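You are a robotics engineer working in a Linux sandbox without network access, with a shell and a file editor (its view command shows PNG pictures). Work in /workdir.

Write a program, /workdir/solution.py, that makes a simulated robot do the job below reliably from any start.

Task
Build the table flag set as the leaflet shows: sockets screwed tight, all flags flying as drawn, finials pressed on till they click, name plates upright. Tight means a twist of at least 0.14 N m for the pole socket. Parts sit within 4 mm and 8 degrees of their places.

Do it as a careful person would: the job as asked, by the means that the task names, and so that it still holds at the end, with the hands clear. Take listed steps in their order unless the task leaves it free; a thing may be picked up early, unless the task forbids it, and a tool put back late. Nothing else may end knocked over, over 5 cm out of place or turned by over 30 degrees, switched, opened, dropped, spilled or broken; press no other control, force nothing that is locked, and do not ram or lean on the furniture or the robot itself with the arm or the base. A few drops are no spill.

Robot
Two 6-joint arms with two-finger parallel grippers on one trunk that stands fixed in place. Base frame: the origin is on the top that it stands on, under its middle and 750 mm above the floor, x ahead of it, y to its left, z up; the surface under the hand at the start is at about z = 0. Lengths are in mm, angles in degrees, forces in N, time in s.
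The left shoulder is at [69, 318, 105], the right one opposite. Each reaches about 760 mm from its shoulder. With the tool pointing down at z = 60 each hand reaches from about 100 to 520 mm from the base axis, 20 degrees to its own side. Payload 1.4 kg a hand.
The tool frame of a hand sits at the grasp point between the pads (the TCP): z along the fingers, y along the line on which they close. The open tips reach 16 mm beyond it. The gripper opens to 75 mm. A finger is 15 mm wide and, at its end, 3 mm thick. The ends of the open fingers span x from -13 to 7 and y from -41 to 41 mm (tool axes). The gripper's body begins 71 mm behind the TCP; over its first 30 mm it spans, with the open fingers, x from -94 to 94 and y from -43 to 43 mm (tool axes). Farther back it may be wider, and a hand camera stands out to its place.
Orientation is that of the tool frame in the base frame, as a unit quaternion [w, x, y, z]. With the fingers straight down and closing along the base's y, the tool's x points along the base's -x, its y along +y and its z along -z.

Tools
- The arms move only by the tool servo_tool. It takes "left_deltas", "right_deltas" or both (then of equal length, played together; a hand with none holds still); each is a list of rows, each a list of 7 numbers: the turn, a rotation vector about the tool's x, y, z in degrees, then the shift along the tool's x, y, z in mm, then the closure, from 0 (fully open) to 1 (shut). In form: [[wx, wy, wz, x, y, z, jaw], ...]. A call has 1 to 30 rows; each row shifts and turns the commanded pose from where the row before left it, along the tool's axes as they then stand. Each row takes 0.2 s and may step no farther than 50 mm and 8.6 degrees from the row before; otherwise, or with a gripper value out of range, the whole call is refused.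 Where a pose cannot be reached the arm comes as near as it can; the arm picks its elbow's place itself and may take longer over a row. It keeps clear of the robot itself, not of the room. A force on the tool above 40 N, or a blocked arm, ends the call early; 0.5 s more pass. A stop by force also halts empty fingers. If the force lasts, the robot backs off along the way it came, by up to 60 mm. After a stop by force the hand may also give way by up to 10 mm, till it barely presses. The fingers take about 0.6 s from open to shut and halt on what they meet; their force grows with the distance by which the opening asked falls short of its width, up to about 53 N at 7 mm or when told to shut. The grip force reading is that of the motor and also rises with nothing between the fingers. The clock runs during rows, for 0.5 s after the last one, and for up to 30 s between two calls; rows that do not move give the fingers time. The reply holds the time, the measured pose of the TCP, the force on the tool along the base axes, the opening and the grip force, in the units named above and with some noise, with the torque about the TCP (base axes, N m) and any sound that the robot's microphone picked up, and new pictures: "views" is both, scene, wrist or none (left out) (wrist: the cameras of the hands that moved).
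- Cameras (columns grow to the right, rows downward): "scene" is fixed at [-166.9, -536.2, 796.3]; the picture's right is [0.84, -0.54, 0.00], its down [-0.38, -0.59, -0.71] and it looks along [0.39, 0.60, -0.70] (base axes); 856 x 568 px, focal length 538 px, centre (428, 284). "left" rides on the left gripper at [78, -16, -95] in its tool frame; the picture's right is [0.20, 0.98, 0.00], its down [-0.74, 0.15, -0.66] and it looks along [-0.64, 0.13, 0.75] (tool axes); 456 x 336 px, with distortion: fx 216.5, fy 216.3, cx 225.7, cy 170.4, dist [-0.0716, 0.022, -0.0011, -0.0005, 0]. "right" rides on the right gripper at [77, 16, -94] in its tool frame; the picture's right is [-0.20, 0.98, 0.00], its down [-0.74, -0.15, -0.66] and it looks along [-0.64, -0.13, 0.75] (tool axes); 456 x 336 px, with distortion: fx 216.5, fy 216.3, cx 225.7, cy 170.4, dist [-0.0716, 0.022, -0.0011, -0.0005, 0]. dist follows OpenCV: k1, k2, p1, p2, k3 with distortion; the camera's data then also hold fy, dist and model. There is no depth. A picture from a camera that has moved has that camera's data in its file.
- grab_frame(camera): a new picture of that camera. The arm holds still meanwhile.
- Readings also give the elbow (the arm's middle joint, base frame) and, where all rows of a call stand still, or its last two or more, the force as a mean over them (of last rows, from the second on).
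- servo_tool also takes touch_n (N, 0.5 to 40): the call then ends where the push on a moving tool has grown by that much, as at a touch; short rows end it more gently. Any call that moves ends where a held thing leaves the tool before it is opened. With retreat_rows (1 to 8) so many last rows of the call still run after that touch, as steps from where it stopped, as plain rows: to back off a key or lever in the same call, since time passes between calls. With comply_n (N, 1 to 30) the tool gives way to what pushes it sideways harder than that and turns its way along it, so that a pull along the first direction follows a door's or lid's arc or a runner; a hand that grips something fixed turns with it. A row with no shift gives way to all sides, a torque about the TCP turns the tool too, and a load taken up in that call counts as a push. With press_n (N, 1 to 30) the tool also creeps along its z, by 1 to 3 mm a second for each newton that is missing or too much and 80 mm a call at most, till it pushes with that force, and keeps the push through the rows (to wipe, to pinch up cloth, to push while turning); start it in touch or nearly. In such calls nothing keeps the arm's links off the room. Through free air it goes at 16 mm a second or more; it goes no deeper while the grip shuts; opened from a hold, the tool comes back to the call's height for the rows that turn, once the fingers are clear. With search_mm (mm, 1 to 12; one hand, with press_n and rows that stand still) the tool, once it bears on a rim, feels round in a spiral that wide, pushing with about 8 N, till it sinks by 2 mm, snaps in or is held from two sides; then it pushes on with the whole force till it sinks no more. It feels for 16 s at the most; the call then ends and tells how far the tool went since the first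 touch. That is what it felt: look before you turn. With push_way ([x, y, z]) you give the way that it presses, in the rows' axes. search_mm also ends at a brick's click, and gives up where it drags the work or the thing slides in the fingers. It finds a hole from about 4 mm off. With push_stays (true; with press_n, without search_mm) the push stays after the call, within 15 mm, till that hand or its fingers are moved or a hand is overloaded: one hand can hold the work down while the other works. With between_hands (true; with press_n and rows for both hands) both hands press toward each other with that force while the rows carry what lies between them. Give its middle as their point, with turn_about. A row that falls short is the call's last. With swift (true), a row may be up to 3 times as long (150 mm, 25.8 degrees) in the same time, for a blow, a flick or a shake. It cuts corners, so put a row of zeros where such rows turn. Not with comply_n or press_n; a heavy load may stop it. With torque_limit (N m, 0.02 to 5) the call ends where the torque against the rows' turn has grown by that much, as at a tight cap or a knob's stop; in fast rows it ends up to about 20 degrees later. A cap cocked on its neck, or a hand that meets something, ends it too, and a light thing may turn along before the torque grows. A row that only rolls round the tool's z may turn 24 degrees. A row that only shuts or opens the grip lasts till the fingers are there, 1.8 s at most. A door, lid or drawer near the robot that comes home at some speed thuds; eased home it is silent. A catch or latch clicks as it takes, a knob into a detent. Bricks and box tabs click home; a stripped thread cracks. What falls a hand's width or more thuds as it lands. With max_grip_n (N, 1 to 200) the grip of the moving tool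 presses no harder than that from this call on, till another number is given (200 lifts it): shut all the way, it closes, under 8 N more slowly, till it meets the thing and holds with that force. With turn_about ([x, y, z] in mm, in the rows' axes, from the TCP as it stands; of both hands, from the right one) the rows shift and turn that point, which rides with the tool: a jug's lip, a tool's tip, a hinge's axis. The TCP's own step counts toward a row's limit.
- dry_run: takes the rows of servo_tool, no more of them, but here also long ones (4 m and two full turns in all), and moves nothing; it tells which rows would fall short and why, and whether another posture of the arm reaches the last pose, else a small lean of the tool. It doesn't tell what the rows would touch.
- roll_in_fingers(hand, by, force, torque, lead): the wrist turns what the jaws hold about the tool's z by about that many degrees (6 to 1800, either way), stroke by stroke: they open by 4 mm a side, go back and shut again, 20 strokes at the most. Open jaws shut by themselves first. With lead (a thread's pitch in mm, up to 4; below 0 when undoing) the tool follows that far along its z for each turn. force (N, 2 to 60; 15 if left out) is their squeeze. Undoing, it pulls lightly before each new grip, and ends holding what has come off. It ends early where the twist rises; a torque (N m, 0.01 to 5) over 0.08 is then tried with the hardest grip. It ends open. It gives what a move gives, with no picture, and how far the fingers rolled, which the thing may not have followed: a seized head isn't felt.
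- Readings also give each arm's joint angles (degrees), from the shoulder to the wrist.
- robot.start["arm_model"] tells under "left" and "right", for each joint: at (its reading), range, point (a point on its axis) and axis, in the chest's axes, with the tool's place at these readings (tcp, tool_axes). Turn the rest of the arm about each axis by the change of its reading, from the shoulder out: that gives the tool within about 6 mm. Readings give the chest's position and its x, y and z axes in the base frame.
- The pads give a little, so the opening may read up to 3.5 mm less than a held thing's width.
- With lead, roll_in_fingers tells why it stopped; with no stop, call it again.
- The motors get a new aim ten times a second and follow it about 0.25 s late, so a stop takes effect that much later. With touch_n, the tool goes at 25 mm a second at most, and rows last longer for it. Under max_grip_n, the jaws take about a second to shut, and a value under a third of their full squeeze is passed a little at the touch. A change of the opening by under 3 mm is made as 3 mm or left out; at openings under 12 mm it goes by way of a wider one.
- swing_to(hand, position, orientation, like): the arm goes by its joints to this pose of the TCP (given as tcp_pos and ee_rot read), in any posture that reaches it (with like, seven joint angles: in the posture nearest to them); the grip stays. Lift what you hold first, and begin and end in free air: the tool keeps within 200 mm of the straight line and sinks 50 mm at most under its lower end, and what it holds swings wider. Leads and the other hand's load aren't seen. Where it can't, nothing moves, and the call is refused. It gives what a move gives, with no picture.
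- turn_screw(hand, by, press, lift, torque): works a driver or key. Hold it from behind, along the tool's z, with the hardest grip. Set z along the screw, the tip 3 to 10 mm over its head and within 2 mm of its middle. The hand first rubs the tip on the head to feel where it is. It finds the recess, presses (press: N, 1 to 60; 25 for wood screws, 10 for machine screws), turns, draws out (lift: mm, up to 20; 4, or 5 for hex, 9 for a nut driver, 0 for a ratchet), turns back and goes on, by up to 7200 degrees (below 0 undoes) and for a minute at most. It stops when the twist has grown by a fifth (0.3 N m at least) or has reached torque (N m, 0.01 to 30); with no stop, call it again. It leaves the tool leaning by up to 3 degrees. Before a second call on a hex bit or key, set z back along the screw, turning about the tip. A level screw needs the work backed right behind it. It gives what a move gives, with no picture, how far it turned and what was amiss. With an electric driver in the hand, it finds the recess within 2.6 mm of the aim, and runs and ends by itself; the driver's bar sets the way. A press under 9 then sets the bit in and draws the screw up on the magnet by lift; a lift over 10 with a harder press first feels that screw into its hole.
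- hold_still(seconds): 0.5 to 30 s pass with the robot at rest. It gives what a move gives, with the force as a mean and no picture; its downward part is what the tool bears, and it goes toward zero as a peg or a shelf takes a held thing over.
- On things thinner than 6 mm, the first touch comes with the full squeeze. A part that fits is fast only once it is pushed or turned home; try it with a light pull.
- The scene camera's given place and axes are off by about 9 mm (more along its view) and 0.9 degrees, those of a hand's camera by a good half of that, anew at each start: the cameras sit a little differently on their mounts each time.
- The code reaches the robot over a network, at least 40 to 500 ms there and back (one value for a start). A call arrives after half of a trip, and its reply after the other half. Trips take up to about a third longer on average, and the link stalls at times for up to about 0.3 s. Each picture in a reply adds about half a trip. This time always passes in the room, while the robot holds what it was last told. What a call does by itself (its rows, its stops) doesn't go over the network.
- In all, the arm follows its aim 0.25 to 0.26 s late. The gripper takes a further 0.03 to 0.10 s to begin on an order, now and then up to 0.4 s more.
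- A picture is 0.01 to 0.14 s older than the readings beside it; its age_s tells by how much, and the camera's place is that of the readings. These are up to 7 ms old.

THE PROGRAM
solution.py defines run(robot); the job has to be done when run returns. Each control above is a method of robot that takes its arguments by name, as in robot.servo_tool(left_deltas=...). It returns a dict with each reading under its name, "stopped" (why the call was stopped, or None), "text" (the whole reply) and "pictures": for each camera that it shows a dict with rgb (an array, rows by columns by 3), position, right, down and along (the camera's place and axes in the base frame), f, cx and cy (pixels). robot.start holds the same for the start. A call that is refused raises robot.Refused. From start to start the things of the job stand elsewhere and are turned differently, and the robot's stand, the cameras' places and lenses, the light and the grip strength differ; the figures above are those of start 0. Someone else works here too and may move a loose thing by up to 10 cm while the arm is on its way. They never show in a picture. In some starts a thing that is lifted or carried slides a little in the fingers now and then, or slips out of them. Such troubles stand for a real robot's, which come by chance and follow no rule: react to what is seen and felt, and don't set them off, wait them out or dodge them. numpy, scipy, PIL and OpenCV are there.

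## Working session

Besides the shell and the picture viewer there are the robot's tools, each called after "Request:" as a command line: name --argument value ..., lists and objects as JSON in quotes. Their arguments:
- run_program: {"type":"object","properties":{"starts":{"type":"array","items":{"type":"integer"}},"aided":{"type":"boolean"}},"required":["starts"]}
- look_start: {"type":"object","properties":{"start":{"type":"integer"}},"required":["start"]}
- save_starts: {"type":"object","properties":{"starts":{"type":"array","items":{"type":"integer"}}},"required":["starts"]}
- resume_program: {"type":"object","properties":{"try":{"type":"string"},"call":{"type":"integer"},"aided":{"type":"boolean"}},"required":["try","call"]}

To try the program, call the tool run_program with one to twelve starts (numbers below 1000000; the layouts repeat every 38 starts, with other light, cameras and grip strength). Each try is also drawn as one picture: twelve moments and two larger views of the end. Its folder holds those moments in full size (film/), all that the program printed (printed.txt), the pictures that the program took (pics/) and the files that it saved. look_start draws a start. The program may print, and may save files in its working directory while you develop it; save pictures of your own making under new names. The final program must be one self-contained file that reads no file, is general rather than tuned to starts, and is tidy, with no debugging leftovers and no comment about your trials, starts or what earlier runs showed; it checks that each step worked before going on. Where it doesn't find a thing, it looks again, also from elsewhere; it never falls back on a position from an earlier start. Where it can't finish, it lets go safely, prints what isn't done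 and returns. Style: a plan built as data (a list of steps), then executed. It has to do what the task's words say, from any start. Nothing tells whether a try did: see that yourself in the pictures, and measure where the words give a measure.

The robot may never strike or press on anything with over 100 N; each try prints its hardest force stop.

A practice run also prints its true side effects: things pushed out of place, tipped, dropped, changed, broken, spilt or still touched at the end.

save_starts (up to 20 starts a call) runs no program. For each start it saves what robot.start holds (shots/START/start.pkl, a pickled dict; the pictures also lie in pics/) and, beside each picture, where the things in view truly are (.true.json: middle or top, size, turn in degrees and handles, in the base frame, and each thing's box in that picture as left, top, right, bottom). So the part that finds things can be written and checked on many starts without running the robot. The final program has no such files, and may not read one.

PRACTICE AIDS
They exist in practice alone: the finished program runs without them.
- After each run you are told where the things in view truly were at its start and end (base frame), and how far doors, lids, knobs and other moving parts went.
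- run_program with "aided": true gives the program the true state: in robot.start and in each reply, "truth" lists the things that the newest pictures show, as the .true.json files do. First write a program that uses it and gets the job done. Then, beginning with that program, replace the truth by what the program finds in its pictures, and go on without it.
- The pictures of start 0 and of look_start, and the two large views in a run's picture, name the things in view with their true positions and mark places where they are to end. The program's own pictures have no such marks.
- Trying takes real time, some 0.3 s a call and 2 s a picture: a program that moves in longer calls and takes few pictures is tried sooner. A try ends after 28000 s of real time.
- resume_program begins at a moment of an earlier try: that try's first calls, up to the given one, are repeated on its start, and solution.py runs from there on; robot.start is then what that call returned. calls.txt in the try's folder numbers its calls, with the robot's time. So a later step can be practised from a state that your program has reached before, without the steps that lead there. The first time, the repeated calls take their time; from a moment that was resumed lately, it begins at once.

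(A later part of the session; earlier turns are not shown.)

Request:
run_program --starts '[116,117,118,119,120,121,122,123,124,125,126,127]'

```text
start 116: the program ran to its end; ended at 2583 s after 1170 calls; force stops 0; side effects: none; picture: runs/049_start116/film.png
truly, at the start (base frame, mm): flag set base middle [268.0, -5.0, 17.0], turned -62.0 degrees; flag pole middle [288.0, 365.0, 87.0], turned -90.0 degrees; chinese table flag middle [435.0, -152.0, 8.0], turned -105.0 degrees; flag pole middle [348.0, 365.0, 87.0], turned -90.0 degrees; office flag middle [249.0, -225.0, 9.0], turned -36.0 degrees; flag pole middle [408.0, 365.0, 87.0], turned -90.0 degrees; german table flag middle [425.0, -286.0, 12.0], turned -154.0 degrees; china name plate middle [348.0, -385.0, 25.0], turned 0.0 degrees; germany name plate middle [348.0, -350.0, 25.0], turned 0.0 degrees; pole socket middle [344.0, 188.0, 19.0], turned -97.0 degrees; finial middle [376.0, 245.0, 16.0], turned -135.0 degrees; pole socket middle [324.0, 294.0, 22.0], turned 115.0 degrees; finial middle [255.0, 336.0, 16.0], turned 79.0 degrees; pole socket middle [239.0, 419.0, 14.0], turned 102.0 degrees; finial middle [264.0, 219.0, 16.0], turned 27.0 degrees; pole board middle [348.0, 295.0, 18.0], turned -90.0 degrees
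truly, at the end (base frame, mm): flag set base middle [267.0, -5.0, 17.0], turned -62.0 degrees; flag pole middle [319.0, -66.0, 115.0], turned -159.0 degrees; chinese table flag middle [241.0, 82.0, 146.0], turned -64.0 degrees; flag pole middle [222.0, 120.0, 115.0], turned 87.0 degrees; office flag middle [291.0, -10.0, 146.0], turned -62.0 degrees; flag pole middle [271.0, 28.0, 115.0], turned -148.0 degrees; german table flag middle [338.0, -104.0, 146.0], turned -65.0 degrees; china name plate middle [197.0, 66.0, 39.0], turned 118.0 degrees; germany name plate middle [292.0, -116.0, 39.0], turned -62.0 degrees; pole socket middle [269.0, 30.0, 41.0], turned 133.0 degrees; finial middle [272.0, 25.0, 199.0], turned 57.0 degrees; pole socket middle [221.0, 123.0, 41.0], turned 108.0 degrees; finial middle [223.0, 117.0, 199.0], turned 146.0 degrees; pole socket middle [318.0, -63.0, 41.0], turned 34.0 degrees; finial middle [321.0, -69.0, 199.0], turned 175.0 degrees; flag board middle [348.0, -295.0, 21.0], turned -90.0 degrees
arms calibrated on 522 points, 0.32 pixels off
no camera gets to see the place
the German flag has slid in the fingers (0.61)
the Chinese flag is not where it was
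no camera gets to see the place
the flag set is built

start 117: the program ran to its end; ended at 1006 s after 407 calls; force stops 0; side effects: none; picture: runs/049_start117/film.png
truly, at the start (base frame, mm): flag set base middle [250.0, -97.0, 17.0], turned -167.0 degrees; flag pole middle [241.0, 265.0, 87.0], turned -90.0 degrees; chinese table flag middle [358.0, -352.0, 37.0], turned -90.0 degrees; flag pole middle [298.0, 265.0, 87.0], turned -90.0 degrees; office flag middle [386.0, -248.0, 8.0], turned -88.0 degrees; flag pole middle [358.0, 265.0, 87.0], turned -90.0 degrees; german table flag middle [266.0, -392.0, 12.0], turned 170.0 degrees; china name plate middle [298.0, -485.0, 25.0], turned 0.0 degrees; germany name plate middle [298.0, -450.0, 25.0], turned 0.0 degrees; pole socket middle [129.0, 206.0, 12.0], turned 11.0 degrees; finial middle [413.0, 222.0, 8.0], turned -87.0 degrees; pole socket middle [243.0, 110.0, 20.0], turned -162.0 degrees; finial middle [258.0, 174.0, 16.0], turned -120.0 degrees; pole socket middle [391.0, 137.0, 20.0], turned -155.0 degrees; yellow plug middle [453.0, -275.0, 12.0], turned 89.0 degrees; blue plug middle [487.0, -305.0, 11.0], turned 2.0 degrees
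truly, at the end (base frame, mm): flag set base middle [249.0, -97.0, 17.0], turned -167.0 degrees; flag pole middle [241.0, 265.0, 87.0], turned -90.0 degrees; chinese table flag middle [358.0, -352.0, 37.0], turned -90.0 degrees; office flag middle [386.0, -248.0, 8.0], turned -88.0 degrees; german table flag middle [266.0, -392.0, 12.0], turned 170.0 degrees; china name plate middle [298.0, -485.0, 25.0], turned 0.0 degrees; germany name plate middle [298.0, -450.0, 25.0], turned 0.0 degrees; pole socket middle [129.0, 206.0, 12.0], turned 11.0 degrees; finial middle [413.0, 222.0, 8.0], turned -87.0 degrees; pole socket middle [181.0, -132.0, 41.0], turned -10.0 degrees; finial middle [258.0, 174.0, 16.0], turned -120.0 degrees; pole socket middle [283.0, -108.0, 41.0], turned -96.0 degrees; yellow t-shirt middle [434.0, 454.0, 50.0], its own corners (two of the hem, then the upper outer ends) [[476.0, 549.0, 6.0], [458.0, 520.0, 6.0], [395.0, 551.0, 34.0], [408.0, 549.0, 8.0]], the middle of its top edge [412.0, 396.0, 84.0], 12% lying open; flag board middle [298.0, -395.0, 21.0], turned -90.0 degrees; shirt basket middle [428.0, 450.0, 30.0], turned -90.0 degrees; yellow lead middle [453.0, -485.0, 7.0]
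arms calibrated on 571 points, 0.32 pixels off
screw the China socket tight: the hand doesn't get square to the socket
screw the China socket tight: no way is found to move the socket
screw the China socket tight: no way is found to move the socket
screw the China socket tight: no way is found to move the socket
screw the China socket tight: no way is found to move the socket
screw the China socket tight: no way is found to move the socket
not done: screw the China socket tight; stand the China pole in its socket; stand the office pole in its socket; stand the Germany pole in its socket; fly the Germany flag; fly the office flag; fly the China flag; press on the China finial; press on the office finial; press on the Germany finial; stand the China plate in its slot; stand the Germany plate in its slot; check that all flags still fly as drawn

start 118: the program ran to its end; ended at 2814 s after 1279 calls; force stops 0; side effects: none; picture: runs/049_start118/film.png
truly, at the start (base frame, mm): flag set base middle [318.0, -200.0, 17.0], turned -90.0 degrees; flag pole middle [288.0, 165.0, 87.0], turned -90.0 degrees; chinese table flag middle [457.0, -472.0, 13.0], turned 93.0 degrees; flag pole middle [348.0, 165.0, 87.0], turned -90.0 degrees; office flag middle [277.0, -469.0, 12.0], turned 129.0 degrees; flag pole middle [408.0, 165.0, 87.0], turned -90.0 degrees; german table flag middle [346.0, -450.0, 37.0], turned -91.0 degrees; china name plate middle [343.0, -582.0, 25.0], turned -1.0 degrees; germany name plate middle [343.0, -548.0, 25.0], turned -1.0 degrees; pole socket middle [341.0, 95.0, 20.0], turned -99.0 degrees; finial middle [466.0, 23.0, 8.0], turned -20.0 degrees; pole socket middle [382.0, 0.0, 22.0], turned 132.0 degrees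; finial middle [409.0, 131.0, 16.0], turned 74.0 degrees; pole socket middle [238.0, 66.0, 16.0], turned -152.0 degrees; finial middle [445.0, 70.0, 16.0], turned 130.0 degrees; yellow t-shirt middle [484.0, 354.0, 50.0], its own corners (two of the hem, then the upper outer ends) [[526.0, 449.0, 6.0], [508.0, 420.0, 6.0], [445.0, 451.0, 34.0], [458.0, 449.0, 8.0]], the middle of its top edge [462.0, 296.0, 84.0], 12% lying open
truly, at the end (base frame, mm): flag set base middle [318.0, -200.0, 17.0], turned -90.0 degrees; flag pole middle [336.0, -68.0, 115.0], turned -106.0 degrees; chinese table flag middle [336.0, -110.0, 146.0], turned -90.0 degrees; flag pole middle [336.0, -173.0, 115.0], turned -108.0 degrees; office flag middle [336.0, -215.0, 146.0], turned -90.0 degrees; flag pole middle [337.0, -278.0, 115.0], turned -169.0 degrees; german table flag middle [337.0, -320.0, 146.0], turned -90.0 degrees; china name plate middle [289.0, -105.0, 39.0], turned 89.0 degrees; germany name plate middle [288.0, -309.0, 39.0], turned -90.0 degrees; pole socket middle [337.0, -65.0, 41.0], turned 171.0 degrees; finial middle [336.0, -71.0, 199.0], turned 121.0 degrees; pole socket middle [336.0, -170.0, 41.0], turned 177.0 degrees; finial middle [338.0, -281.0, 199.0], turned -89.0 degrees; pole socket middle [336.0, -275.0, 41.0], turned -157.0 degrees; finial middle [335.0, -176.0, 199.0], turned 166.0 degrees; flag board middle [344.0, -493.0, 21.0], turned -91.0 degrees
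arms calibrated on 411 points, 0.37 pixels off
the socket is not where it was
the socket has slid in the fingers (0.56)
the finial is not where it was
press on the office finial: the hand doesn't get square to the finial
the finial is not where it was
the flag set is built

start 119: the program ran to its end; ended at 2787 s after 1227 calls; force stops 0; side effects: none; picture: runs/049_start119/film.png
truly, at the start (base frame, mm): flag set base middle [269.0, 95.0, 17.0], turned 176.0 degrees; flag pole middle [288.0, 365.0, 87.0], turned -90.0 degrees; chinese table flag middle [438.0, -270.0, 12.0], turned 88.0 degrees; flag pole middle [348.0, 365.0, 87.0], turned -90.0 degrees; office flag middle [303.0, -262.0, 37.0], turned -106.0 degrees; flag pole middle [408.0, 365.0, 87.0], turned -90.0 degrees; german table flag middle [209.0, -170.0, 6.0], turned -154.0 degrees; china name plate middle [340.0, -385.0, 25.0], turned -1.0 degrees; germany name plate middle [341.0, -350.0, 25.0], turned -1.0 degrees; pole socket middle [263.0, 251.0, 20.0], turned 29.0 degrees; finial middle [280.0, 332.0, 16.0], turned -44.0 degrees; pole socket middle [236.0, 384.0, 15.0], turned 138.0 degrees; finial middle [313.0, 249.0, 16.0], turned 50.0 degrees; pole socket middle [326.0, 292.0, 22.0], turned -90.0 degrees; finial middle [465.0, 337.0, 8.0], turned -13.0 degrees; pole board middle [348.0, 295.0, 18.0], turned -90.0 degrees
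truly, at the end (base frame, mm): flag set base middle [269.0, 95.0, 17.0], turned 176.0 degrees; flag pole middle [400.0, 67.0, 115.0], turned -133.0 degrees; chinese table flag middle [357.0, 71.0, 146.0], turned 174.0 degrees; flag pole middle [190.0, 82.0, 115.0], turned 81.0 degrees; office flag middle [253.0, 78.0, 146.0], turned 175.0 degrees; flag pole middle [295.0, 74.0, 115.0], turned 87.0 degrees; german table flag middle [148.0, 85.0, 146.0], turned 176.0 degrees; china name plate middle [366.0, 118.0, 39.0], turned -4.0 degrees; germany name plate middle [162.0, 132.0, 39.0], turned 176.0 degrees; pole socket middle [193.0, 82.0, 41.0], turned -176.0 degrees; finial middle [187.0, 83.0, 199.0], turned 172.0 degrees; pole socket middle [298.0, 75.0, 41.0], turned 154.0 degrees; finial middle [396.0, 67.0, 199.0], turned 175.0 degrees; pole socket middle [403.0, 67.0, 41.0], turned -173.0 degrees; finial middle [292.0, 74.0, 199.0], turned 43.0 degrees; flag board middle [342.0, -295.0, 21.0], turned -91.0 degrees
arms calibrated on 385 points, 0.34 pixels off
fly the office flag: the office flag has moved (0.06 0.42)
no camera gets to see the place
no camera gets to see the place
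the China plate has slid in the fingers (0.51)
the China plate has slid in the fingers (0.50)
the China plate has slid in the fingers (0.50)
the flag set is built

start 120: the program ran to its end; ended at 2640 s after 1233 calls; force stops 0; side effects: none; picture: runs/049_start120/film.png
truly, at the start (base frame, mm): flag set base middle [285.0, 109.0, 17.0], turned -2.0 degrees; flag pole middle [288.0, 365.0, 87.0], turned -90.0 degrees; chinese table flag middle [431.0, -426.0, 9.0], turned 94.0 degrees; flag pole middle [348.0, 365.0, 87.0], turned -90.0 degrees; office flag middle [286.0, -239.0, 37.0], turned -82.0 degrees; flag pole middle [408.0, 365.0, 87.0], turned -90.0 degrees; german table flag middle [347.0, -287.0, 37.0], turned 63.0 degrees; china name plate middle [334.0, -388.0, 25.0], turned -7.0 degrees; germany name plate middle [339.0, -353.0, 25.0], turned -7.0 degrees; pole socket middle [230.0, 354.0, 12.0], turned -154.0 degrees; finial middle [280.0, 191.0, 17.0], turned -25.0 degrees; pole socket middle [193.0, 285.0, 12.0], turned 24.0 degrees; finial middle [369.0, 214.0, 16.0], turned 86.0 degrees; pole socket middle [468.0, 298.0, 14.0], turned 49.0 degrees; finial middle [320.0, 270.0, 16.0], turned -18.0 degrees; pole board middle [348.0, 295.0, 18.0], turned -90.0 degrees
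truly, at the end (base frame, mm): flag set base middle [285.0, 109.0, 17.0], turned -2.0 degrees; flag pole middle [153.0, 130.0, 115.0], turned 63.0 degrees; chinese table flag middle [196.0, 131.0, 146.0], turned 1.0 degrees; flag pole middle [258.0, 127.0, 115.0], turned 109.0 degrees; office flag middle [300.0, 125.0, 146.0], turned -3.0 degrees; flag pole middle [363.0, 125.0, 115.0], turned 109.0 degrees; german table flag middle [405.0, 124.0, 146.0], turned -3.0 degrees; china name plate middle [188.0, 82.0, 39.0], turned -2.0 degrees; germany name plate middle [393.0, 76.0, 39.0], turned -2.0 degrees; pole socket middle [255.0, 128.0, 41.0], turned -95.0 degrees; finial middle [366.0, 126.0, 199.0], turned 177.0 degrees; pole socket middle [150.0, 131.0, 41.0], turned 50.0 degrees; finial middle [157.0, 130.0, 199.0], turned -77.0 degrees; pole socket middle [360.0, 125.0, 41.0], turned 6.0 degrees; finial middle [261.0, 126.0, 199.0], turned -167.0 degrees; pole board middle [347.0, 296.0, 18.0], turned -90.0 degrees
arms calibrated on 376 points, 0.36 pixels off
stand the China pole in its socket: the pole is not in its seat
the German flag has slid in the fingers (0.40)
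no camera gets to see the place
no camera gets to see the place
no camera gets to see the place
the flag set is built

start 121: the program ran to its end; ended at 3255 s after 1355 calls; force stops 1, the hardest at 40 N; side effects: none; picture: runs/049_start121/film.png
truly, at the start (base frame, mm): flag set base middle [281.0, -149.0, 17.0], turned 178.0 degrees; flag pole middle [288.0, 165.0, 87.0], turned -90.0 degrees; chinese table flag middle [446.0, -571.0, 8.0], turned 90.0 degrees; flag pole middle [348.0, 165.0, 87.0], turned -90.0 degrees; office flag middle [92.0, -460.0, 4.0], turned 45.0 degrees; flag pole middle [408.0, 165.0, 87.0], turned -90.0 degrees; german table flag middle [320.0, -466.0, 37.0], turned 66.0 degrees; china name plate middle [315.0, -578.0, 25.0], turned -15.0 degrees; germany name plate middle [323.0, -544.0, 25.0], turned -15.0 degrees; pole socket middle [243.0, -8.0, 17.0], turned -166.0 degrees; finial middle [441.0, 198.0, 17.0], turned -19.0 degrees; pole socket middle [348.0, 25.0, 27.0], turned -90.0 degrees; finial middle [228.0, 166.0, 8.0], turned -61.0 degrees; pole socket middle [441.0, -43.0, 12.0], turned -84.0 degrees; finial middle [202.0, 60.0, 8.0], turned -1.0 degrees; yellow t-shirt middle [484.0, 354.0, 50.0], its own corners (two of the hem, then the upper outer ends) [[526.0, 449.0, 6.0], [508.0, 420.0, 6.0], [445.0, 451.0, 34.0], [458.0, 449.0, 8.0]], the middle of its top edge [462.0, 296.0, 84.0], 12% lying open
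truly, at the end (base frame, mm): flag set base middle [281.0, -149.0, 17.0], turned 178.0 degrees; flag pole middle [413.0, -172.0, 115.0], turned 107.0 degrees; chinese table flag middle [370.0, -168.0, 146.0], turned 174.0 degrees; flag pole middle [308.0, -168.0, 115.0], turned -119.0 degrees; office flag middle [265.0, -167.0, 146.0], turned 178.0 degrees; flag pole middle [203.0, -163.0, 115.0], turned 87.0 degrees; german table flag middle [160.0, -161.0, 146.0], turned 177.0 degrees; china name plate middle [377.0, -123.0, 39.0], turned -3.0 degrees; germany name plate middle [172.0, -114.0, 39.0], turned -2.0 degrees; pole socket middle [310.0, -168.0, 41.0], turned 79.0 degrees; finial middle [200.0, -163.0, 199.0], turned 100.0 degrees; pole socket middle [415.0, -172.0, 41.0], turned -69.0 degrees; finial middle [409.0, -173.0, 199.0], turned 102.0 degrees; pole socket middle [205.0, -164.0, 41.0], turned 22.0 degrees; finial middle [304.0, -169.0, 199.0], turned 57.0 degrees; flag board middle [337.0, -489.0, 21.0], turned -105.0 degrees
arms calibrated on 407 points, 0.38 pixels off
the socket has slid in the fingers (0.32)
screw the Germany socket tight: the right arm can't reach that far
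the socket has slid in the fingers (0.56)
the left arm was stopped: the pose is out of its reach
the left arm finds no free way
fly the office flag: the fingers missed the office flag and shut to 17 mm
fly the office flag: the right arm was stopped: stopped in row 2 (right hand): the force on the tool passed its limit at 40 N (the readings are from after the stop); the commanded pose is now the measured one
the finial is not where it was
the finial has slid in the fingers (0.58)
no camera gets to see the place
the Germany plate has slid in the fingers (0.70)
the flag set is built

start 122: the program ran to its end; ended at 2969 s after 1310 calls; force stops 0; side effects: none; picture: runs/049_start122/film.png
truly, at the start (base frame, mm): flag set base middle [277.0, -59.0, 17.0], turned 177.0 degrees; flag pole middle [288.0, 365.0, 87.0], turned -90.0 degrees; chinese table flag middle [422.0, -216.0, 37.0], turned -4.0 degrees; flag pole middle [348.0, 365.0, 87.0], turned -90.0 degrees; office flag middle [380.0, -431.0, 4.0], turned -8.0 degrees; flag pole middle [408.0, 365.0, 87.0], turned -90.0 degrees; german table flag middle [333.0, -231.0, 37.0], turned -96.0 degrees; china name plate middle [320.0, -363.0, 25.0], turned -6.0 degrees; germany name plate middle [324.0, -328.0, 25.0], turned -6.0 degrees; pole socket middle [452.0, 167.0, 12.0], turned -48.0 degrees; finial middle [357.0, 215.0, 16.0], turned -149.0 degrees; pole socket middle [349.0, 302.0, 22.0], turned -110.0 degrees; finial middle [443.0, 294.0, 16.0], turned -26.0 degrees; pole socket middle [208.0, 374.0, 12.0], turned 97.0 degrees; finial middle [317.0, 397.0, 16.0], turned -37.0 degrees; flag board middle [329.0, -274.0, 21.0], turned -96.0 degrees
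truly, at the end (base frame, mm): flag set base middle [277.0, -60.0, 17.0], turned 177.0 degrees; flag pole middle [303.0, -79.0, 115.0], turned -168.0 degrees; chinese table flag middle [365.0, -81.0, 146.0], turned 177.0 degrees; office flag middle [261.0, -75.0, 146.0], turned 175.0 degrees; flag pole middle [408.0, -84.0, 115.0], turned -142.0 degrees; german table flag middle [155.0, -72.0, 146.0], turned 179.0 degrees; china name plate middle [373.0, -35.0, 39.0], turned -3.0 degrees; pole socket middle [306.0, -80.0, 41.0], turned 95.0 degrees; finial middle [300.0, -79.0, 199.0], turned 55.0 degrees; pole socket middle [411.0, -86.0, 41.0], turned 69.0 degrees; finial middle [405.0, -83.0, 199.0], turned 102.0 degrees; pole socket middle [201.0, -74.0, 41.0], turned 168.0 degrees; finial middle [195.0, -72.0, 199.0], turned 146.0 degrees; pole board middle [348.0, 294.0, 18.0], turned -90.0 degrees; flag board middle [329.0, -274.0, 21.0], turned -96.0 degrees; yellow t-shirt middle [484.0, 554.0, 50.0], its own corners (two of the hem, then the upper outer ends) [[526.0, 649.0, 6.0], [508.0, 620.0, 6.0], [445.0, 651.0, 34.0], [458.0, 649.0, 8.0]], the middle of its top edge [462.0, 496.0, 84.0], 12% lying open
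arms calibrated on 438 points, 0.33 pixels off
the socket has slid in the fingers (0.52)
screw the office socket tight: the right arm was stopped: stopped in row 4 (right hand): the held thing left the tool; the commanded pose is now the measured one
back off: the socket is not between the fingers
the socket has slid in the fingers (0.37)
the socket has slid in the fingers (0.44)
the socket has slid in the fingers (0.57)
screw the office socket tight: the left arm was stopped: stopped in row 5 (left hand): the held thing left the tool; the commanded pose is now the measured one
back off: the socket is not between the fingers
screw the office socket tight: the left arm was stopped: stopped in row 5 (left hand): the held thing left the tool; the commanded pose is now the measured one
back off: the socket is not between the fingers
the flag set is built

start 123: the program ran to its end; ended at 3003 s after 1358 calls; force stops 0; side effects: none; picture: runs/049_start123/film.png
truly, at the start (base frame, mm): flag set base middle [249.0, -44.0, 17.0], turned -164.0 degrees; flag pole middle [238.0, 315.0, 87.0], turned -92.0 degrees; chinese table flag middle [338.0, -279.0, 37.0], turned -75.0 degrees; flag pole middle [298.0, 315.0, 87.0], turned -90.0 degrees; office flag middle [192.0, -239.0, 9.0], turned 50.0 degrees; flag pole middle [358.0, 315.0, 87.0], turned -90.0 degrees; german table flag middle [299.0, -301.0, 37.0], turned -87.0 degrees; china name plate middle [305.0, -433.0, 25.0], turned 3.0 degrees; germany name plate middle [303.0, -398.0, 25.0], turned 3.0 degrees; pole socket middle [420.0, 186.0, 12.0], turned -43.0 degrees; finial middle [324.0, 281.0, 16.0], turned 81.0 degrees; pole socket middle [357.0, 94.0, 12.0], turned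 -111.0 degrees; finial middle [297.0, 193.0, 16.0], turned -43.0 degrees; pole socket middle [246.0, 199.0, 20.0], turned -146.0 degrees; finial middle [206.0, 371.0, 8.0], turned 87.0 degrees; yellow plug middle [453.0, -225.0, 12.0], turned 89.0 degrees
truly, at the end (base frame, mm): flag set base middle [249.0, -44.0, 17.0], turned -165.0 degrees; flag pole middle [179.0, -83.0, 115.0], turned -39.0 degrees; chinese table flag middle [340.0, -37.0, 146.0], turned -166.0 degrees; flag pole middle [280.0, -54.0, 115.0], turned 89.0 degrees; office flag middle [238.0, -64.0, 146.0], turned -166.0 degrees; flag pole middle [381.0, -27.0, 115.0], turned -154.0 degrees; german table flag middle [139.0, -97.0, 146.0], turned -162.0 degrees; china name plate middle [332.0, 10.0, 39.0], turned 15.0 degrees; germany name plate middle [135.0, -45.0, 39.0], turned -165.0 degrees; pole socket middle [283.0, -54.0, 41.0], turned -122.0 degrees; finial middle [276.0, -54.0, 199.0], turned 150.0 degrees; pole socket middle [384.0, -26.0, 41.0], turned 22.0 degrees; finial middle [176.0, -84.0, 199.0], turned 74.0 degrees; pole socket middle [182.0, -82.0, 41.0], turned -24.0 degrees; finial middle [378.0, -28.0, 199.0], turned -60.0 degrees; yellow t-shirt middle [434.0, 504.0, 50.0], its own corners (two of the hem, then the upper outer ends) [[476.0, 599.0, 6.0], [458.0, 570.0, 6.0], [395.0, 601.0, 34.0], [408.0, 599.0, 8.0]], the middle of its top edge [412.0, 446.0, 84.0], 12% lying open
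arms calibrated on 485 points, 0.37 pixels off
screw the China socket tight: the right arm was stopped: stopped in row 5 (right hand): the held thing left the tool; the commanded pose is now the measured one
back off: the socket is not between the fingers
the Chinese flag has slid in the fingers (0.66)
the finial is not where it was
press on the China finial: the left arm was stopped: the pose is out of its reach
press on the China finial: the left arm was stopped: the pose is out of its reach
the flag set is built

start 124: the program ran to its end; ended at 2523 s after 1148 calls; force stops 0; side effects: none; picture: runs/049_start124/film.png
truly, at the start (base frame, mm): flag set base middle [268.0, -21.0, 17.0], turned -28.0 degrees; flag pole middle [288.0, 365.0, 87.0], turned -90.0 degrees; chinese table flag middle [425.0, -344.0, 12.0], turned 102.0 degrees; flag pole middle [348.0, 365.0, 87.0], turned -90.0 degrees; office flag middle [311.0, -284.0, 12.0], turned 79.0 degrees; flag pole middle [408.0, 365.0, 87.0], turned -90.0 degrees; german table flag middle [348.0, -252.0, 37.0], turned -90.0 degrees; china name plate middle [348.0, -385.0, 25.0], turned 0.0 degrees; germany name plate middle [348.0, -350.0, 25.0], turned 0.0 degrees; pole socket middle [201.0, 212.0, 12.0], turned -146.0 degrees; finial middle [259.0, 281.0, 16.0], turned -27.0 degrees; pole socket middle [220.0, 342.0, 14.0], turned 131.0 degrees; finial middle [313.0, 325.0, 16.0], turned 27.0 degrees; pole socket middle [245.0, 413.0, 16.0], turned 106.0 degrees; finial middle [379.0, 206.0, 16.0], turned 77.0 degrees; pole board middle [348.0, 295.0, 18.0], turned -90.0 degrees
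truly, at the end (base frame, mm): flag set base middle [268.0, -21.0, 17.0], turned -28.0 degrees; flag pole middle [159.0, 56.0, 115.0], turned -159.0 degrees; chinese table flag middle [196.0, 35.0, 146.0], turned -28.0 degrees; flag pole middle [253.0, 8.0, 115.0], turned 83.0 degrees; office flag middle [291.0, -11.0, 146.0], turned -28.0 degrees; flag pole middle [345.0, -42.0, 115.0], turned 86.0 degrees; german table flag middle [382.0, -62.0, 146.0], turned -28.0 degrees; china name plate middle [170.0, -3.0, 39.0], turned -28.0 degrees; germany name plate middle [351.0, -99.0, 39.0], turned -28.0 degrees; pole socket middle [250.0, 9.0, 41.0], turned 70.0 degrees; finial middle [161.0, 53.0, 199.0], turned 166.0 degrees; pole socket middle [343.0, -40.0, 41.0], turned 175.0 degrees; finial middle [256.0, 8.0, 199.0], turned 154.0 degrees; pole socket middle [157.0, 58.0, 41.0], turned 173.0 degrees; finial middle [347.0, -45.0, 199.0], turned -163.0 degrees; flag board middle [348.0, -295.0, 21.0], turned -90.0 degrees
arms calibrated on 464 points, 0.34 pixels off
screw the China socket tight: the left arm was stopped: the pose is out of its reach
the German flag has slid in the fingers (0.68)
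the finial is not where it was
the flag set is built

start 125: the program ran to its end; ended at 3201 s after 1299 calls; force stops 0; side effects: none; picture: runs/049_start125/film.png
truly, at the start (base frame, mm): flag set base middle [259.0, -106.0, 17.0], turned 175.0 degrees; flag pole middle [288.0, 165.0, 87.0], turned -90.0 degrees; chinese table flag middle [429.0, -438.0, 12.0], turned -122.0 degrees; flag pole middle [348.0, 165.0, 87.0], turned -90.0 degrees; office flag middle [284.0, -421.0, 37.0], turned -80.0 degrees; flag pole middle [408.0, 165.0, 87.0], turned -90.0 degrees; german table flag middle [234.0, -343.0, 4.0], turned -127.0 degrees; china name plate middle [348.0, -585.0, 25.0], turned 0.0 degrees; germany name plate middle [348.0, -550.0, 25.0], turned 0.0 degrees; pole socket middle [442.0, 107.0, 20.0], turned 10.0 degrees; finial middle [464.0, 158.0, 14.0], turned 38.0 degrees; pole socket middle [354.0, 114.0, 22.0], turned 153.0 degrees; finial middle [448.0, 33.0, 16.0], turned -127.0 degrees; pole socket middle [218.0, 279.0, 12.0], turned -76.0 degrees; finial middle [410.0, 8.0, 16.0], turned 178.0 degrees; yellow t-shirt middle [484.0, 354.0, 50.0], its own corners (two of the hem, then the upper outer ends) [[526.0, 449.0, 6.0], [508.0, 420.0, 6.0], [445.0, 451.0, 34.0], [458.0, 449.0, 8.0]], the middle of its top edge [462.0, 296.0, 84.0], 12% lying open
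truly, at the end (base frame, mm): flag set base middle [259.0, -106.0, 17.0], turned 175.0 degrees; flag pole middle [389.0, -135.0, 115.0], turned 1.0 degrees; chinese table flag middle [347.0, -130.0, 146.0], turned 173.0 degrees; flag pole middle [285.0, -126.0, 115.0], turned 113.0 degrees; office flag middle [242.0, -122.0, 146.0], turned 175.0 degrees; flag pole middle [180.0, -117.0, 115.0], turned 84.0 degrees; german table flag middle [138.0, -113.0, 146.0], turned 175.0 degrees; china name plate middle [356.0, -84.0, 39.0], turned -5.0 degrees; germany name plate middle [152.0, -67.0, 39.0], turned 175.0 degrees; pole socket middle [183.0, -117.0, 41.0], turned 151.0 degrees; finial middle [386.0, -135.0, 199.0], turned -10.0 degrees; pole socket middle [392.0, -135.0, 41.0], turned -58.0 degrees; finial middle [177.0, -116.0, 199.0], turned -139.0 degrees; pole socket middle [287.0, -126.0, 41.0], turned -97.0 degrees; finial middle [281.0, -126.0, 199.0], turned 106.0 degrees; flag board middle [348.0, -495.0, 21.0], turned -90.0 degrees
arms calibrated on 444 points, 0.35 pixels off
press on the office finial: the finial doesn't click
the finial has slid in the fingers (0.65)
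press on the Germany finial: the left arm can't reach that far
the flag set is built

start 126: the program ran to its end; ended at 3040 s after 1242 calls; force stops 0; side effects: none; picture: runs/049_start126/film.png
truly, at the start (base frame, mm): flag set base middle [314.0, -47.0, 17.0], turned 1.0 degrees; flag pole middle [288.0, 365.0, 87.0], turned -90.0 degrees; chinese table flag middle [469.0, -216.0, 13.0], turned 117.0 degrees; flag pole middle [348.0, 365.0, 87.0], turned -90.0 degrees; office flag middle [204.0, -203.0, 8.0], turned -123.0 degrees; flag pole middle [408.0, 365.0, 87.0], turned -90.0 degrees; german table flag middle [386.0, -271.0, 12.0], turned -160.0 degrees; china name plate middle [336.0, -379.0, 25.0], turned -4.0 degrees; germany name plate middle [339.0, -344.0, 25.0], turned -4.0 degrees; pole socket middle [454.0, 223.0, 17.0], turned 3.0 degrees; finial middle [255.0, 363.0, 16.0], turned -69.0 degrees; pole socket middle [474.0, 333.0, 12.0], turned -7.0 degrees; finial middle [463.0, 404.0, 8.0], turned 95.0 degrees; pole socket middle [388.0, 245.0, 20.0], turned -49.0 degrees; finial middle [234.0, 210.0, 8.0], turned -141.0 degrees; pole board middle [348.0, 295.0, 18.0], turned -90.0 degrees
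truly, at the end (base frame, mm): flag set base middle [314.0, -47.0, 17.0], turned 1.0 degrees; flag pole middle [181.0, -30.0, 115.0], turned 170.0 degrees; chinese table flag middle [224.0, -28.0, 146.0], turned 3.0 degrees; flag pole middle [391.0, -28.0, 115.0], turned 87.0 degrees; office flag middle [329.0, -30.0, 146.0], turned 1.0 degrees; flag pole middle [286.0, -30.0, 115.0], turned 68.0 degrees; german table flag middle [434.0, -27.0, 146.0], turned 0.0 degrees; china name plate middle [219.0, -78.0, 39.0], turned 1.0 degrees; germany name plate middle [423.0, -75.0, 39.0], turned 1.0 degrees; pole socket middle [388.0, -27.0, 41.0], turned 75.0 degrees; finial middle [185.0, -29.0, 199.0], turned 77.0 degrees; pole socket middle [178.0, -31.0, 41.0], turned -113.0 degrees; finial middle [290.0, -31.0, 199.0], turned 149.0 degrees; pole socket middle [283.0, -29.0, 41.0], turned 81.0 degrees; finial middle [395.0, -28.0, 199.0], turned -132.0 degrees; pole board middle [346.0, 295.0, 18.0], turned -89.0 degrees
arms calibrated on 458 points, 0.31 pixels off
no camera gets to see the place
no camera gets to see the place
the flag set is built

start 127: the program ran to its end; ended at 3526 s after 1473 calls; force stops 0; side effects: none; picture: runs/049_start127/film.png
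truly, at the start (base frame, mm): flag set base middle [267.0, 0.0, 17.0], turned -111.0 degrees; flag pole middle [288.0, 365.0, 87.0], turned -90.0 degrees; chinese table flag middle [426.0, -152.0, 8.0], turned -57.0 degrees; flag pole middle [348.0, 365.0, 87.0], turned -90.0 degrees; office flag middle [288.0, -252.0, 37.0], turned -90.0 degrees; flag pole middle [408.0, 365.0, 87.0], turned -90.0 degrees; german table flag middle [348.0, -252.0, 37.0], turned -90.0 degrees; china name plate middle [348.0, -385.0, 25.0], turned 0.0 degrees; germany name plate middle [348.0, -350.0, 25.0], turned 0.0 degrees; pole socket middle [267.0, 437.0, 14.0], turned 127.0 degrees; finial middle [292.0, 237.0, 16.0], turned 171.0 degrees; pole socket middle [389.0, 229.0, 22.0], turned 130.0 degrees; finial middle [333.0, 207.0, 16.0], turned 91.0 degrees; pole socket middle [241.0, 301.0, 15.0], turned 56.0 degrees; finial middle [482.0, 292.0, 8.0], turned 28.0 degrees; flag board middle [348.0, -295.0, 21.0], turned -90.0 degrees
truly, at the end (base frame, mm): flag set base middle [267.0, 1.0, 17.0], turned -111.0 degrees; flag pole middle [294.0, 20.0, 115.0], turned -30.0 degrees; chinese table flag middle [320.0, 77.0, 146.0], turned -105.0 degrees; flag pole middle [257.0, -78.0, 115.0], turned -165.0 degrees; office flag middle [283.0, -21.0, 146.0], turned -104.0 degrees; flag pole middle [331.0, 118.0, 115.0], turned 103.0 degrees; german table flag middle [276.0, -116.0, 146.0], turned -61.0 degrees; china name plate middle [272.0, 100.0, 39.0], turned 69.0 degrees; germany name plate middle [358.0, -270.0, 10.0], turned -15.0 degrees; pole socket middle [257.0, -76.0, 41.0], turned 56.0 degrees; finial middle [331.0, 115.0, 199.0], turned 86.0 degrees; pole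 socket middle [294.0, 22.0, 41.0], turned 114.0 degrees; finial middle [256.0, -82.0, 199.0], turned 144.0 degrees; pole socket middle [331.0, 121.0, 41.0], turned 62.0 degrees; finial middle [293.0, 17.0, 199.0], turned -66.0 degrees; pole board middle [348.0, 295.0, 18.0], turned -90.0 degrees
arms calibrated on 442 points, 0.36 pixels off
screw the China socket tight: the base has moved
the German flag is not where it was
fly the Germany flag: the German flag is not in its seat
the office flag has slid in the fingers (0.44)
the Chinese flag has slid in the fingers (0.59)
no camera gets to see the place
the finial is not where it was
stand the Germany plate in its slot: the right arm can't bear down in that posture
stand the Germany plate in its slot: the right arm can't bear down in that posture
stand the Germany plate in its slot: the right arm can't bear down in that posture
stand the Germany plate in its slot: the right arm can't bear down in that posture
stand the Germany plate in its slot: the right arm can't bear down in that posture
the right arm was stopped: stopped in row 11 (right hand): the held thing left the tool; the commanded pose is now the measured one
stand the Germany plate in its slot: the Germany plate is not between the fingers
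not done: stand the Germany plate in its slot; check that all flags still fly as drawn
```

```bash
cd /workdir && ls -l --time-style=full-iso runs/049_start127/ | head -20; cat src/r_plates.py
```

```text
total 1788
-rw-r--r-- 1 agent agent   34270 1970-01-01 00:00:00.000000000 +0000 calls.txt
drwxr-xr-x 2 agent agent    4096 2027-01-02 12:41:11.526534754 +0000 film
-rw-r--r-- 1 agent agent 1571545 1970-01-01 00:00:00.000000000 +0000 film.png
drwxr-xr-x 2 agent agent   20480 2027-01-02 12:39:51.678107533 +0000 pics
-rw-r--r-- 1 agent agent    1063 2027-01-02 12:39:58.278531252 +0000 printed.txt
-rw-r--r-- 1 agent agent  191133 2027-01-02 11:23:48.306079209 +0000 solution.py


# ---------------------------------------------------------------- name plates

PLATE_GRIPS = Grips(PLATES[0], 3.8, 18, 45, lambda x, height, tilt, depth: (x / 25) ** 2 + (tilt / 50) ** 2,
                    (-28, -14, 0, 14, 28), [27], (0, 180), np.arange(-80, 81, 10), [8])
EDGE_GRIPS = Grips(PLATES[0], 34.2, 48, 30,
                   lambda x, height, tilt, depth: np.where(height * tilt > 0, 8, np.inf)
                   + ((abs(height) - 28) / 8) ** 2 + abs(abs(tilt) - 90) / 7 + (depth - 13.6) / 2,
                   [0], both_ways((21, 27, 33)), (0, 180), both_ways(range(76, 105, 7)), (13.6, 14.4, 15.2),
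                   shift(z=17.1) @ turn(X, 90) @ turn(Y, 90), press=2.5)
PLATE_SEATED = 22.0
PLATE_END = 45.0
DIP, PROUD = 7.0, 5.3  # degrees: a plate's first corner goes ahead; its other corner rests on the slot's end
LETTERING = 20.2  # the height of its middle line
TIPS_HEIGHT = SLOT_TOP + 10  # where the fingertips are on a plate that stands in its slot
SLIDING = ((0.8, 1, DIP), (1.5, 1, DIP))  # newtons down, share of the push toward the slot's end, dip and yaw
LEVELLING = ((2.5, 0.6, 4), (3, 0.6, 1), (4, 0.4, -1, 2), (4, 0.3, -1, -2), (7, 0, 0))


def plate_errand(cell, plate, k):
    back, half_turn = grid((0, 2, 4), (0, 180))
    goals = seat(cell, SLOTS[k], SLOT_TOP) @ turn(X, back) @ shift(z=PLATE_SEATED - SLOT_TOP) @ turn(Z, half_turn)

    def move(arm, grips, grasps, costs):
        if grips is EDGE_GRIPS:
            return any_grip(arm, grips, grasps, costs)
        return cheapest_move(cell, arm, plate, grips, grasps, costs, goals, (back / 6) ** 2, LIFT)

    return Errand(plate, (PLATE_GRIPS, EDGE_GRIPS), LIFT, move, [(plate.kind.rests[0], [0])])


def fetch_plate(cell, k):
    """Gets a name plate into a fit grip. One that lies flat is lifted by its edges, and the other hand takes it by its faces."""
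    plate = cell.all(PLATES[k])[0]
    errand = plate_errand(cell, plate, k)
    if not next_move(cell, errand, plate, 0):
        fly_flag(cell, 2 * k, 15, 50)  # its cloth may be in the hand's way; the last step swings it home
    move = fetch(cell, plate.kind, plate_errand, k)
    if move.grips is PLATE_GRIPS:
        return move
    meet(cell, move.arm, Errand(plate, [PLATE_GRIPS], 0, lambda *option: errand.move(*option) or any_grip(*option[:3], option[3] + 10)))
    hand_over(cell, move.arm)
    return fetch_plate(cell, k)


def dipped(level, end, along, dip, yaw=0):
    """A plate's level pose, shifted toward one of its ends (1 or -1) and turned round its corner there."""
    return level @ shift(end * (PLATE_END + along)) @ turn(Z, yaw) @ turn(Y, end * dip) @ shift(-end * PLATE_END)


def level_plate(arm, level, end, force):
    """Slides the dipped corner of the held plate against the slot's end and lets the other one down; tells whether the hand got down."""
    def corner():
        return carry(inverse(level) @ arm.held.pose, [(end * PLATE_END, 0, 0)])[0]

    level = level @ shift(y=corner()[Y])
    push(arm, 0, dipped(level, end, 0, DIP) @ arm.grasp)
    print("    slid", force, corner())
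    for stage in SLIDING + LEVELLING:
        down, share, *angles = stage
        if stage in SLIDING + LEVELLING[:1]:
            reached = end * corner()[X] - PLATE_END
        load = share * force * end * level[:3, X] - down * UP
        push(arm, length(load), dipped(level, end, reached, *angles) @ arm.grasp, unit(load), max_grip_n=20)
        print("    pushed to", stage, corner() - (end * PLATE_END, 0, 0), offset(level, arm.held.pose)[3:], arm.width)
    proud = (arm.tool - level @ arm.grasp)[Z, 3]
    push(arm, 0)
    return proud < 3


def lettering(plate, view):
    """How the lettering of a plate runs in a view: its dip toward the plate's x, how much too high it seems, and how clear it is."""
    x, z = np.meshgrid(np.arange(-42, 42.1, 0.5), np.arange(8, 38.1, 0.5))
    face = np.copysign(2, carry(inverse(plate.pose), [view.camera[:3, 3]])[0, Y])
    pixels = view.pixels(carry(plate.pose, np.dstack([x, np.full_like(x, face), z]).reshape(-1, 3))).reshape(*x.shape, 2)
    light = np.float32(np.log(sample(view.rgb, pixels).mean(-1) + 10))
    ink = cv2.morphologyEx(light, cv2.MORPH_BLACKHAT, np.ones((1, 9))).clip(0, 0.4) * (cv2.erode(sample(view.open, pixels), np.ones((5, 9))) > 250)
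    dips, heights = grid(np.arange(-9, 9.1, 0.5), np.arange(15, 29.1, 0.25))
    scores = np.array([(np.interp(np.abs(z - height + np.radians(dip) * x), (3, 7.5, 10, 12), (1, -1, -1, 0)) * ink).mean()
                       for dip, height in zip(dips, heights)])
    return dips[scores.argmax()], heights[scores.argmax()] - LETTERING, 100 * scores.max()


def plate_stance(cell, plate):
    """Reads a plate in its slot from the side. Gives the end that is lower and the sense of its lean (1, -1 or 0 each), or None if it isn't there."""
    point, views, readings = plate.middle(), [], np.zeros((0, 3))
    for _ in range(4):
        views.append(cell.look_at(point, 180, skip=[plate], apart_from=views, along=plate.pose[:3, Y], elevation=33))
        base = sight_stand(cell, cell.base, views[-1:], point)
        view = views[-1].moved(cell.base.pose @ inverse(base.pose), 0.4) if base.support > 0.6 else views[-1]
        eye, (dip, rise, clearness) = unit(view.camera[:3, 3] - point) @ plate.pose[:3, :3], lettering(plate, view)
        aside = -rise * eye[Y] / max(eye[Z], 0.55 * abs(eye[Y])) * (base.support > 0.6)
        print("    lettering", dip, rise, clearness, "aside", aside, "way", eye, view is views[-1])
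        if clearness > 0.6:
            readings = np.vstack([readings, (clearness, dip, aside)])
        if readings[:, 0].sum() > 1.6:
            dip, aside = np.average(readings[:, 1:], 0, readings[:, 0])
            return (np.sign(dip), 0) if abs(dip) > 3.2 else (0, -np.sign(aside) * (abs(aside) > 2.3))
    return None


def stand_plate(cell, k):
    """Stands a name plate in its slot, one corner first. If it then isn't level and upright, it is taken again and set right."""
    if (PLATES[k], k) in cell.mounted:
        return check_seat(cell, PLATES[k], k)
    move = fetch_plate(cell, k)
    arm, plate, level = move.arm, move.arm.held, inverse(cell.base.pose) @ move.goal
    end = np.sign((arm.grasp @ arm.build.camera)[X, 3])
    move.goal = dipped(move.goal, end, -8, DIP)
    Insertion(cell, move, cell.base, SLOT_TOP - PLATE_SEATED, (5, 1.3), 6).run()
    let_go_at = 0.35 * np.degrees(level[Z, Y])  # the hand leans away from the flags, but a plate that is left so may tip
    for count in range(4):
        got_down = any(level_plate(arm, cell.base.pose @ level, end, force) for force in (1.6 + 0.3 * count, 2.6))
        seated = arm.tool
        push(arm, 0, plate.pose @ turn(X, let_go_at - np.degrees(plate.pose[Z, Y])) @ arm.grasp)
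        let_go(arm)
        plate.pose, cell.mounted[plate.kind, k] = seat(cell, SLOTS[k], PLATE_SEATED) @ turn(Z, 180 * (level[X, X] < 0)), plate
        arm.glide(seated @ shift(z=-APPROACH), 8)
        sight_base(cell, [arm.look()], plate.middle())
        seated, stance = inverse(cell.base.pose) @ seated, plate_stance(cell, plate)
        if stance is None and (got_down or count):
            return check_seat(cell, plate.kind, k)
        lower_end, leaning = stance or (end, 0)
        if not lower_end and (not leaning or count > 1):
            return
        del cell.mounted[plate.kind, k]
        tips = moved_balls(seated, SHUT_FINGERS)
        seated = shift(z=TIPS_HEIGHT + 4 * abs(lower_end) - (tips[:, Z] - tips[:, 3]).min()) @ seated
        cell.go(arm, arm.postures(cell.base.pose @ seated @ shift(z=-APPROACH)), 26)
        sight_base(cell, [arm.look()], plate.middle())
        plate.pose = dipped(cell.base.pose @ level, lower_end, 0, PROUD)
        take_hold(arm, plate, Move(0, arm, PLATE_GRIPS, inverse(plate.pose) @ cell.base.pose @ seated, plate.pose))
        let_go_at, end = let_go_at - 2 * leaning, lower_end or end
    raise Trouble(f"the {plate.kind.name} doesn't go down into its slot")
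```

View /workdir/runs/049_start117/film.png

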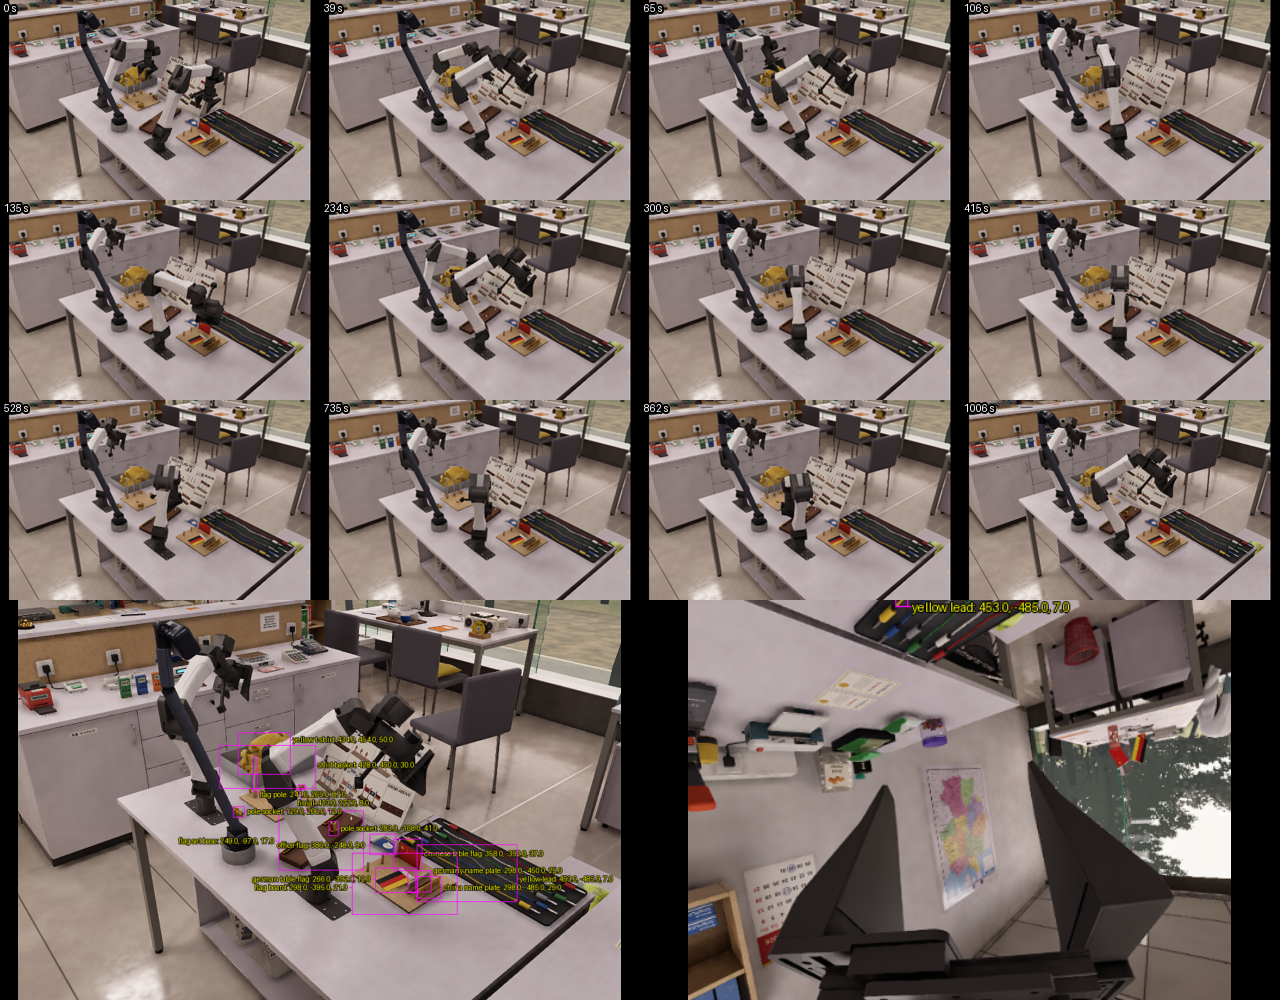

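View /workdir/runs/049_start127/film.png

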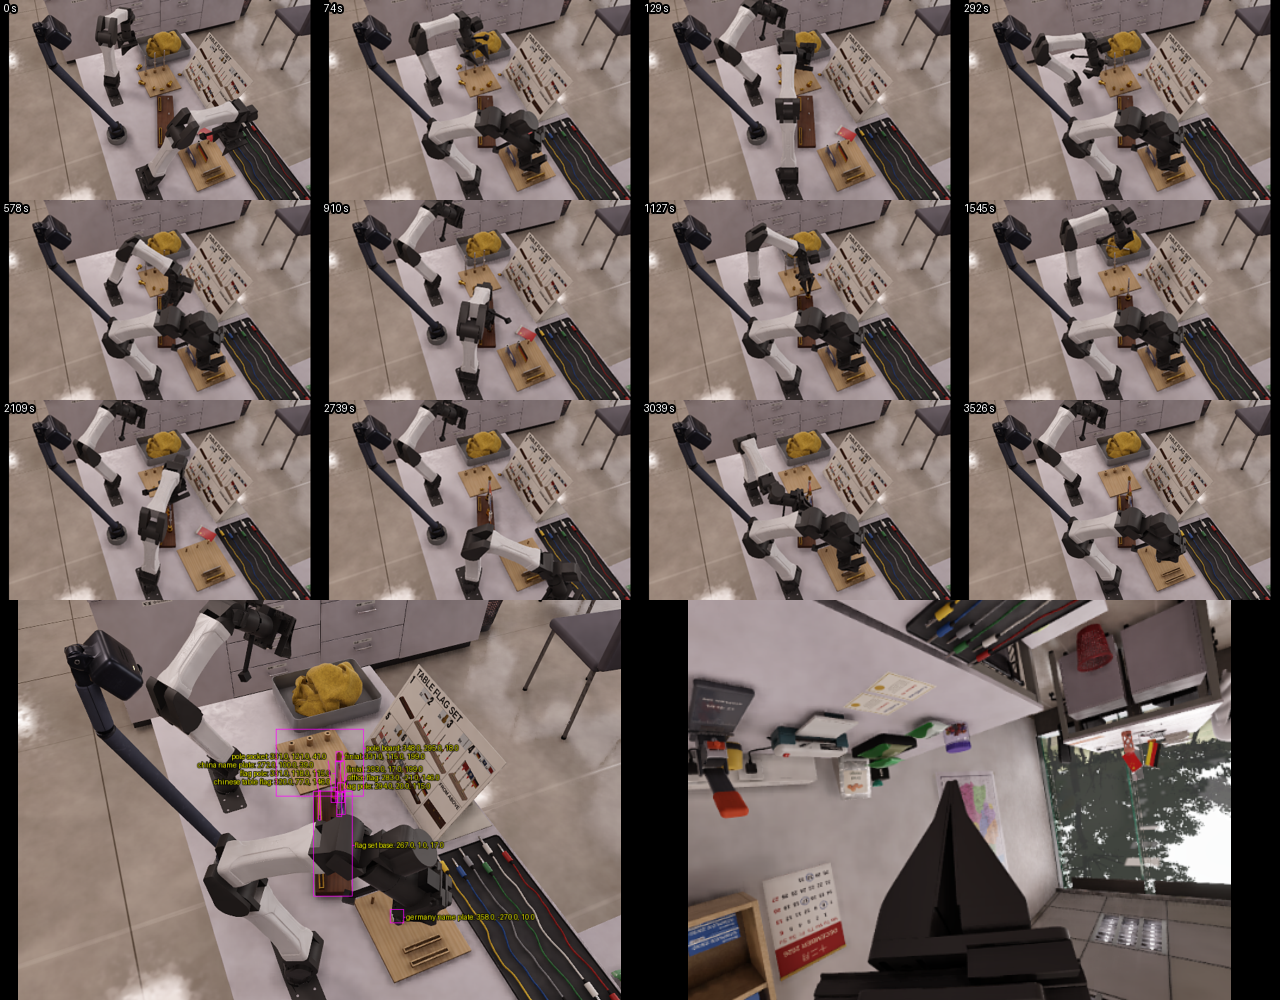

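```bash
cd /workdir && ls -l --time-style=full-iso runs/049_start*/printed.txt | awk '{print $6,$7,$9}'; cmp solution.py solution_049.py && echo unchanged; python - <<'E'
from PIL import Image
import glob,os
W=Image.new('RGB',(456*4,336*3))
fs=sorted([f for f in glob.glob('runs/049_start122/pics/*.png') if 'scene' not in f],key=lambda f:int(os.path.basename(f).split('_')[0]))[-12:]
print([os.path.basename(f) for f in fs])
for c,f in enumerate(fs): W.paste(Image.open(f),(456*(c%4),336*(c//4)))
W.save('v/a.png')
E
```

```text
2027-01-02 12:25:30.070489747 runs/049_start116/printed.txt
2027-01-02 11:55:29.854403685 runs/049_start117/printed.txt
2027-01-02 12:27:46.322496260 runs/049_start118/printed.txt
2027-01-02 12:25:46.042490510 runs/049_start119/printed.txt
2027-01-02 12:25:06.526488621 runs/049_start120/printed.txt
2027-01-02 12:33:06.870511585 runs/049_start121/printed.txt
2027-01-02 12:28:55.158499551 runs/049_start122/printed.txt
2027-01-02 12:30:15.498503392 runs/049_start123/printed.txt
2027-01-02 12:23:05.062482814 runs/049_start124/printed.txt
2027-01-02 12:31:00.334505535 runs/049_start125/printed.txt
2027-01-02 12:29:56.626502490 runs/049_start126/printed.txt
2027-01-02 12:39:58.278531252 runs/049_start127/printed.txt
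unchanged
['1310_right.png', '1317_right.png', '1321_right.png', '1324_right.png', '1348_right.png', '1354_left.png', '1361_right.png', '1366_left.png', '1369_left.png', '1375_right.png', '1378_right.png', '1383_left.png']
```

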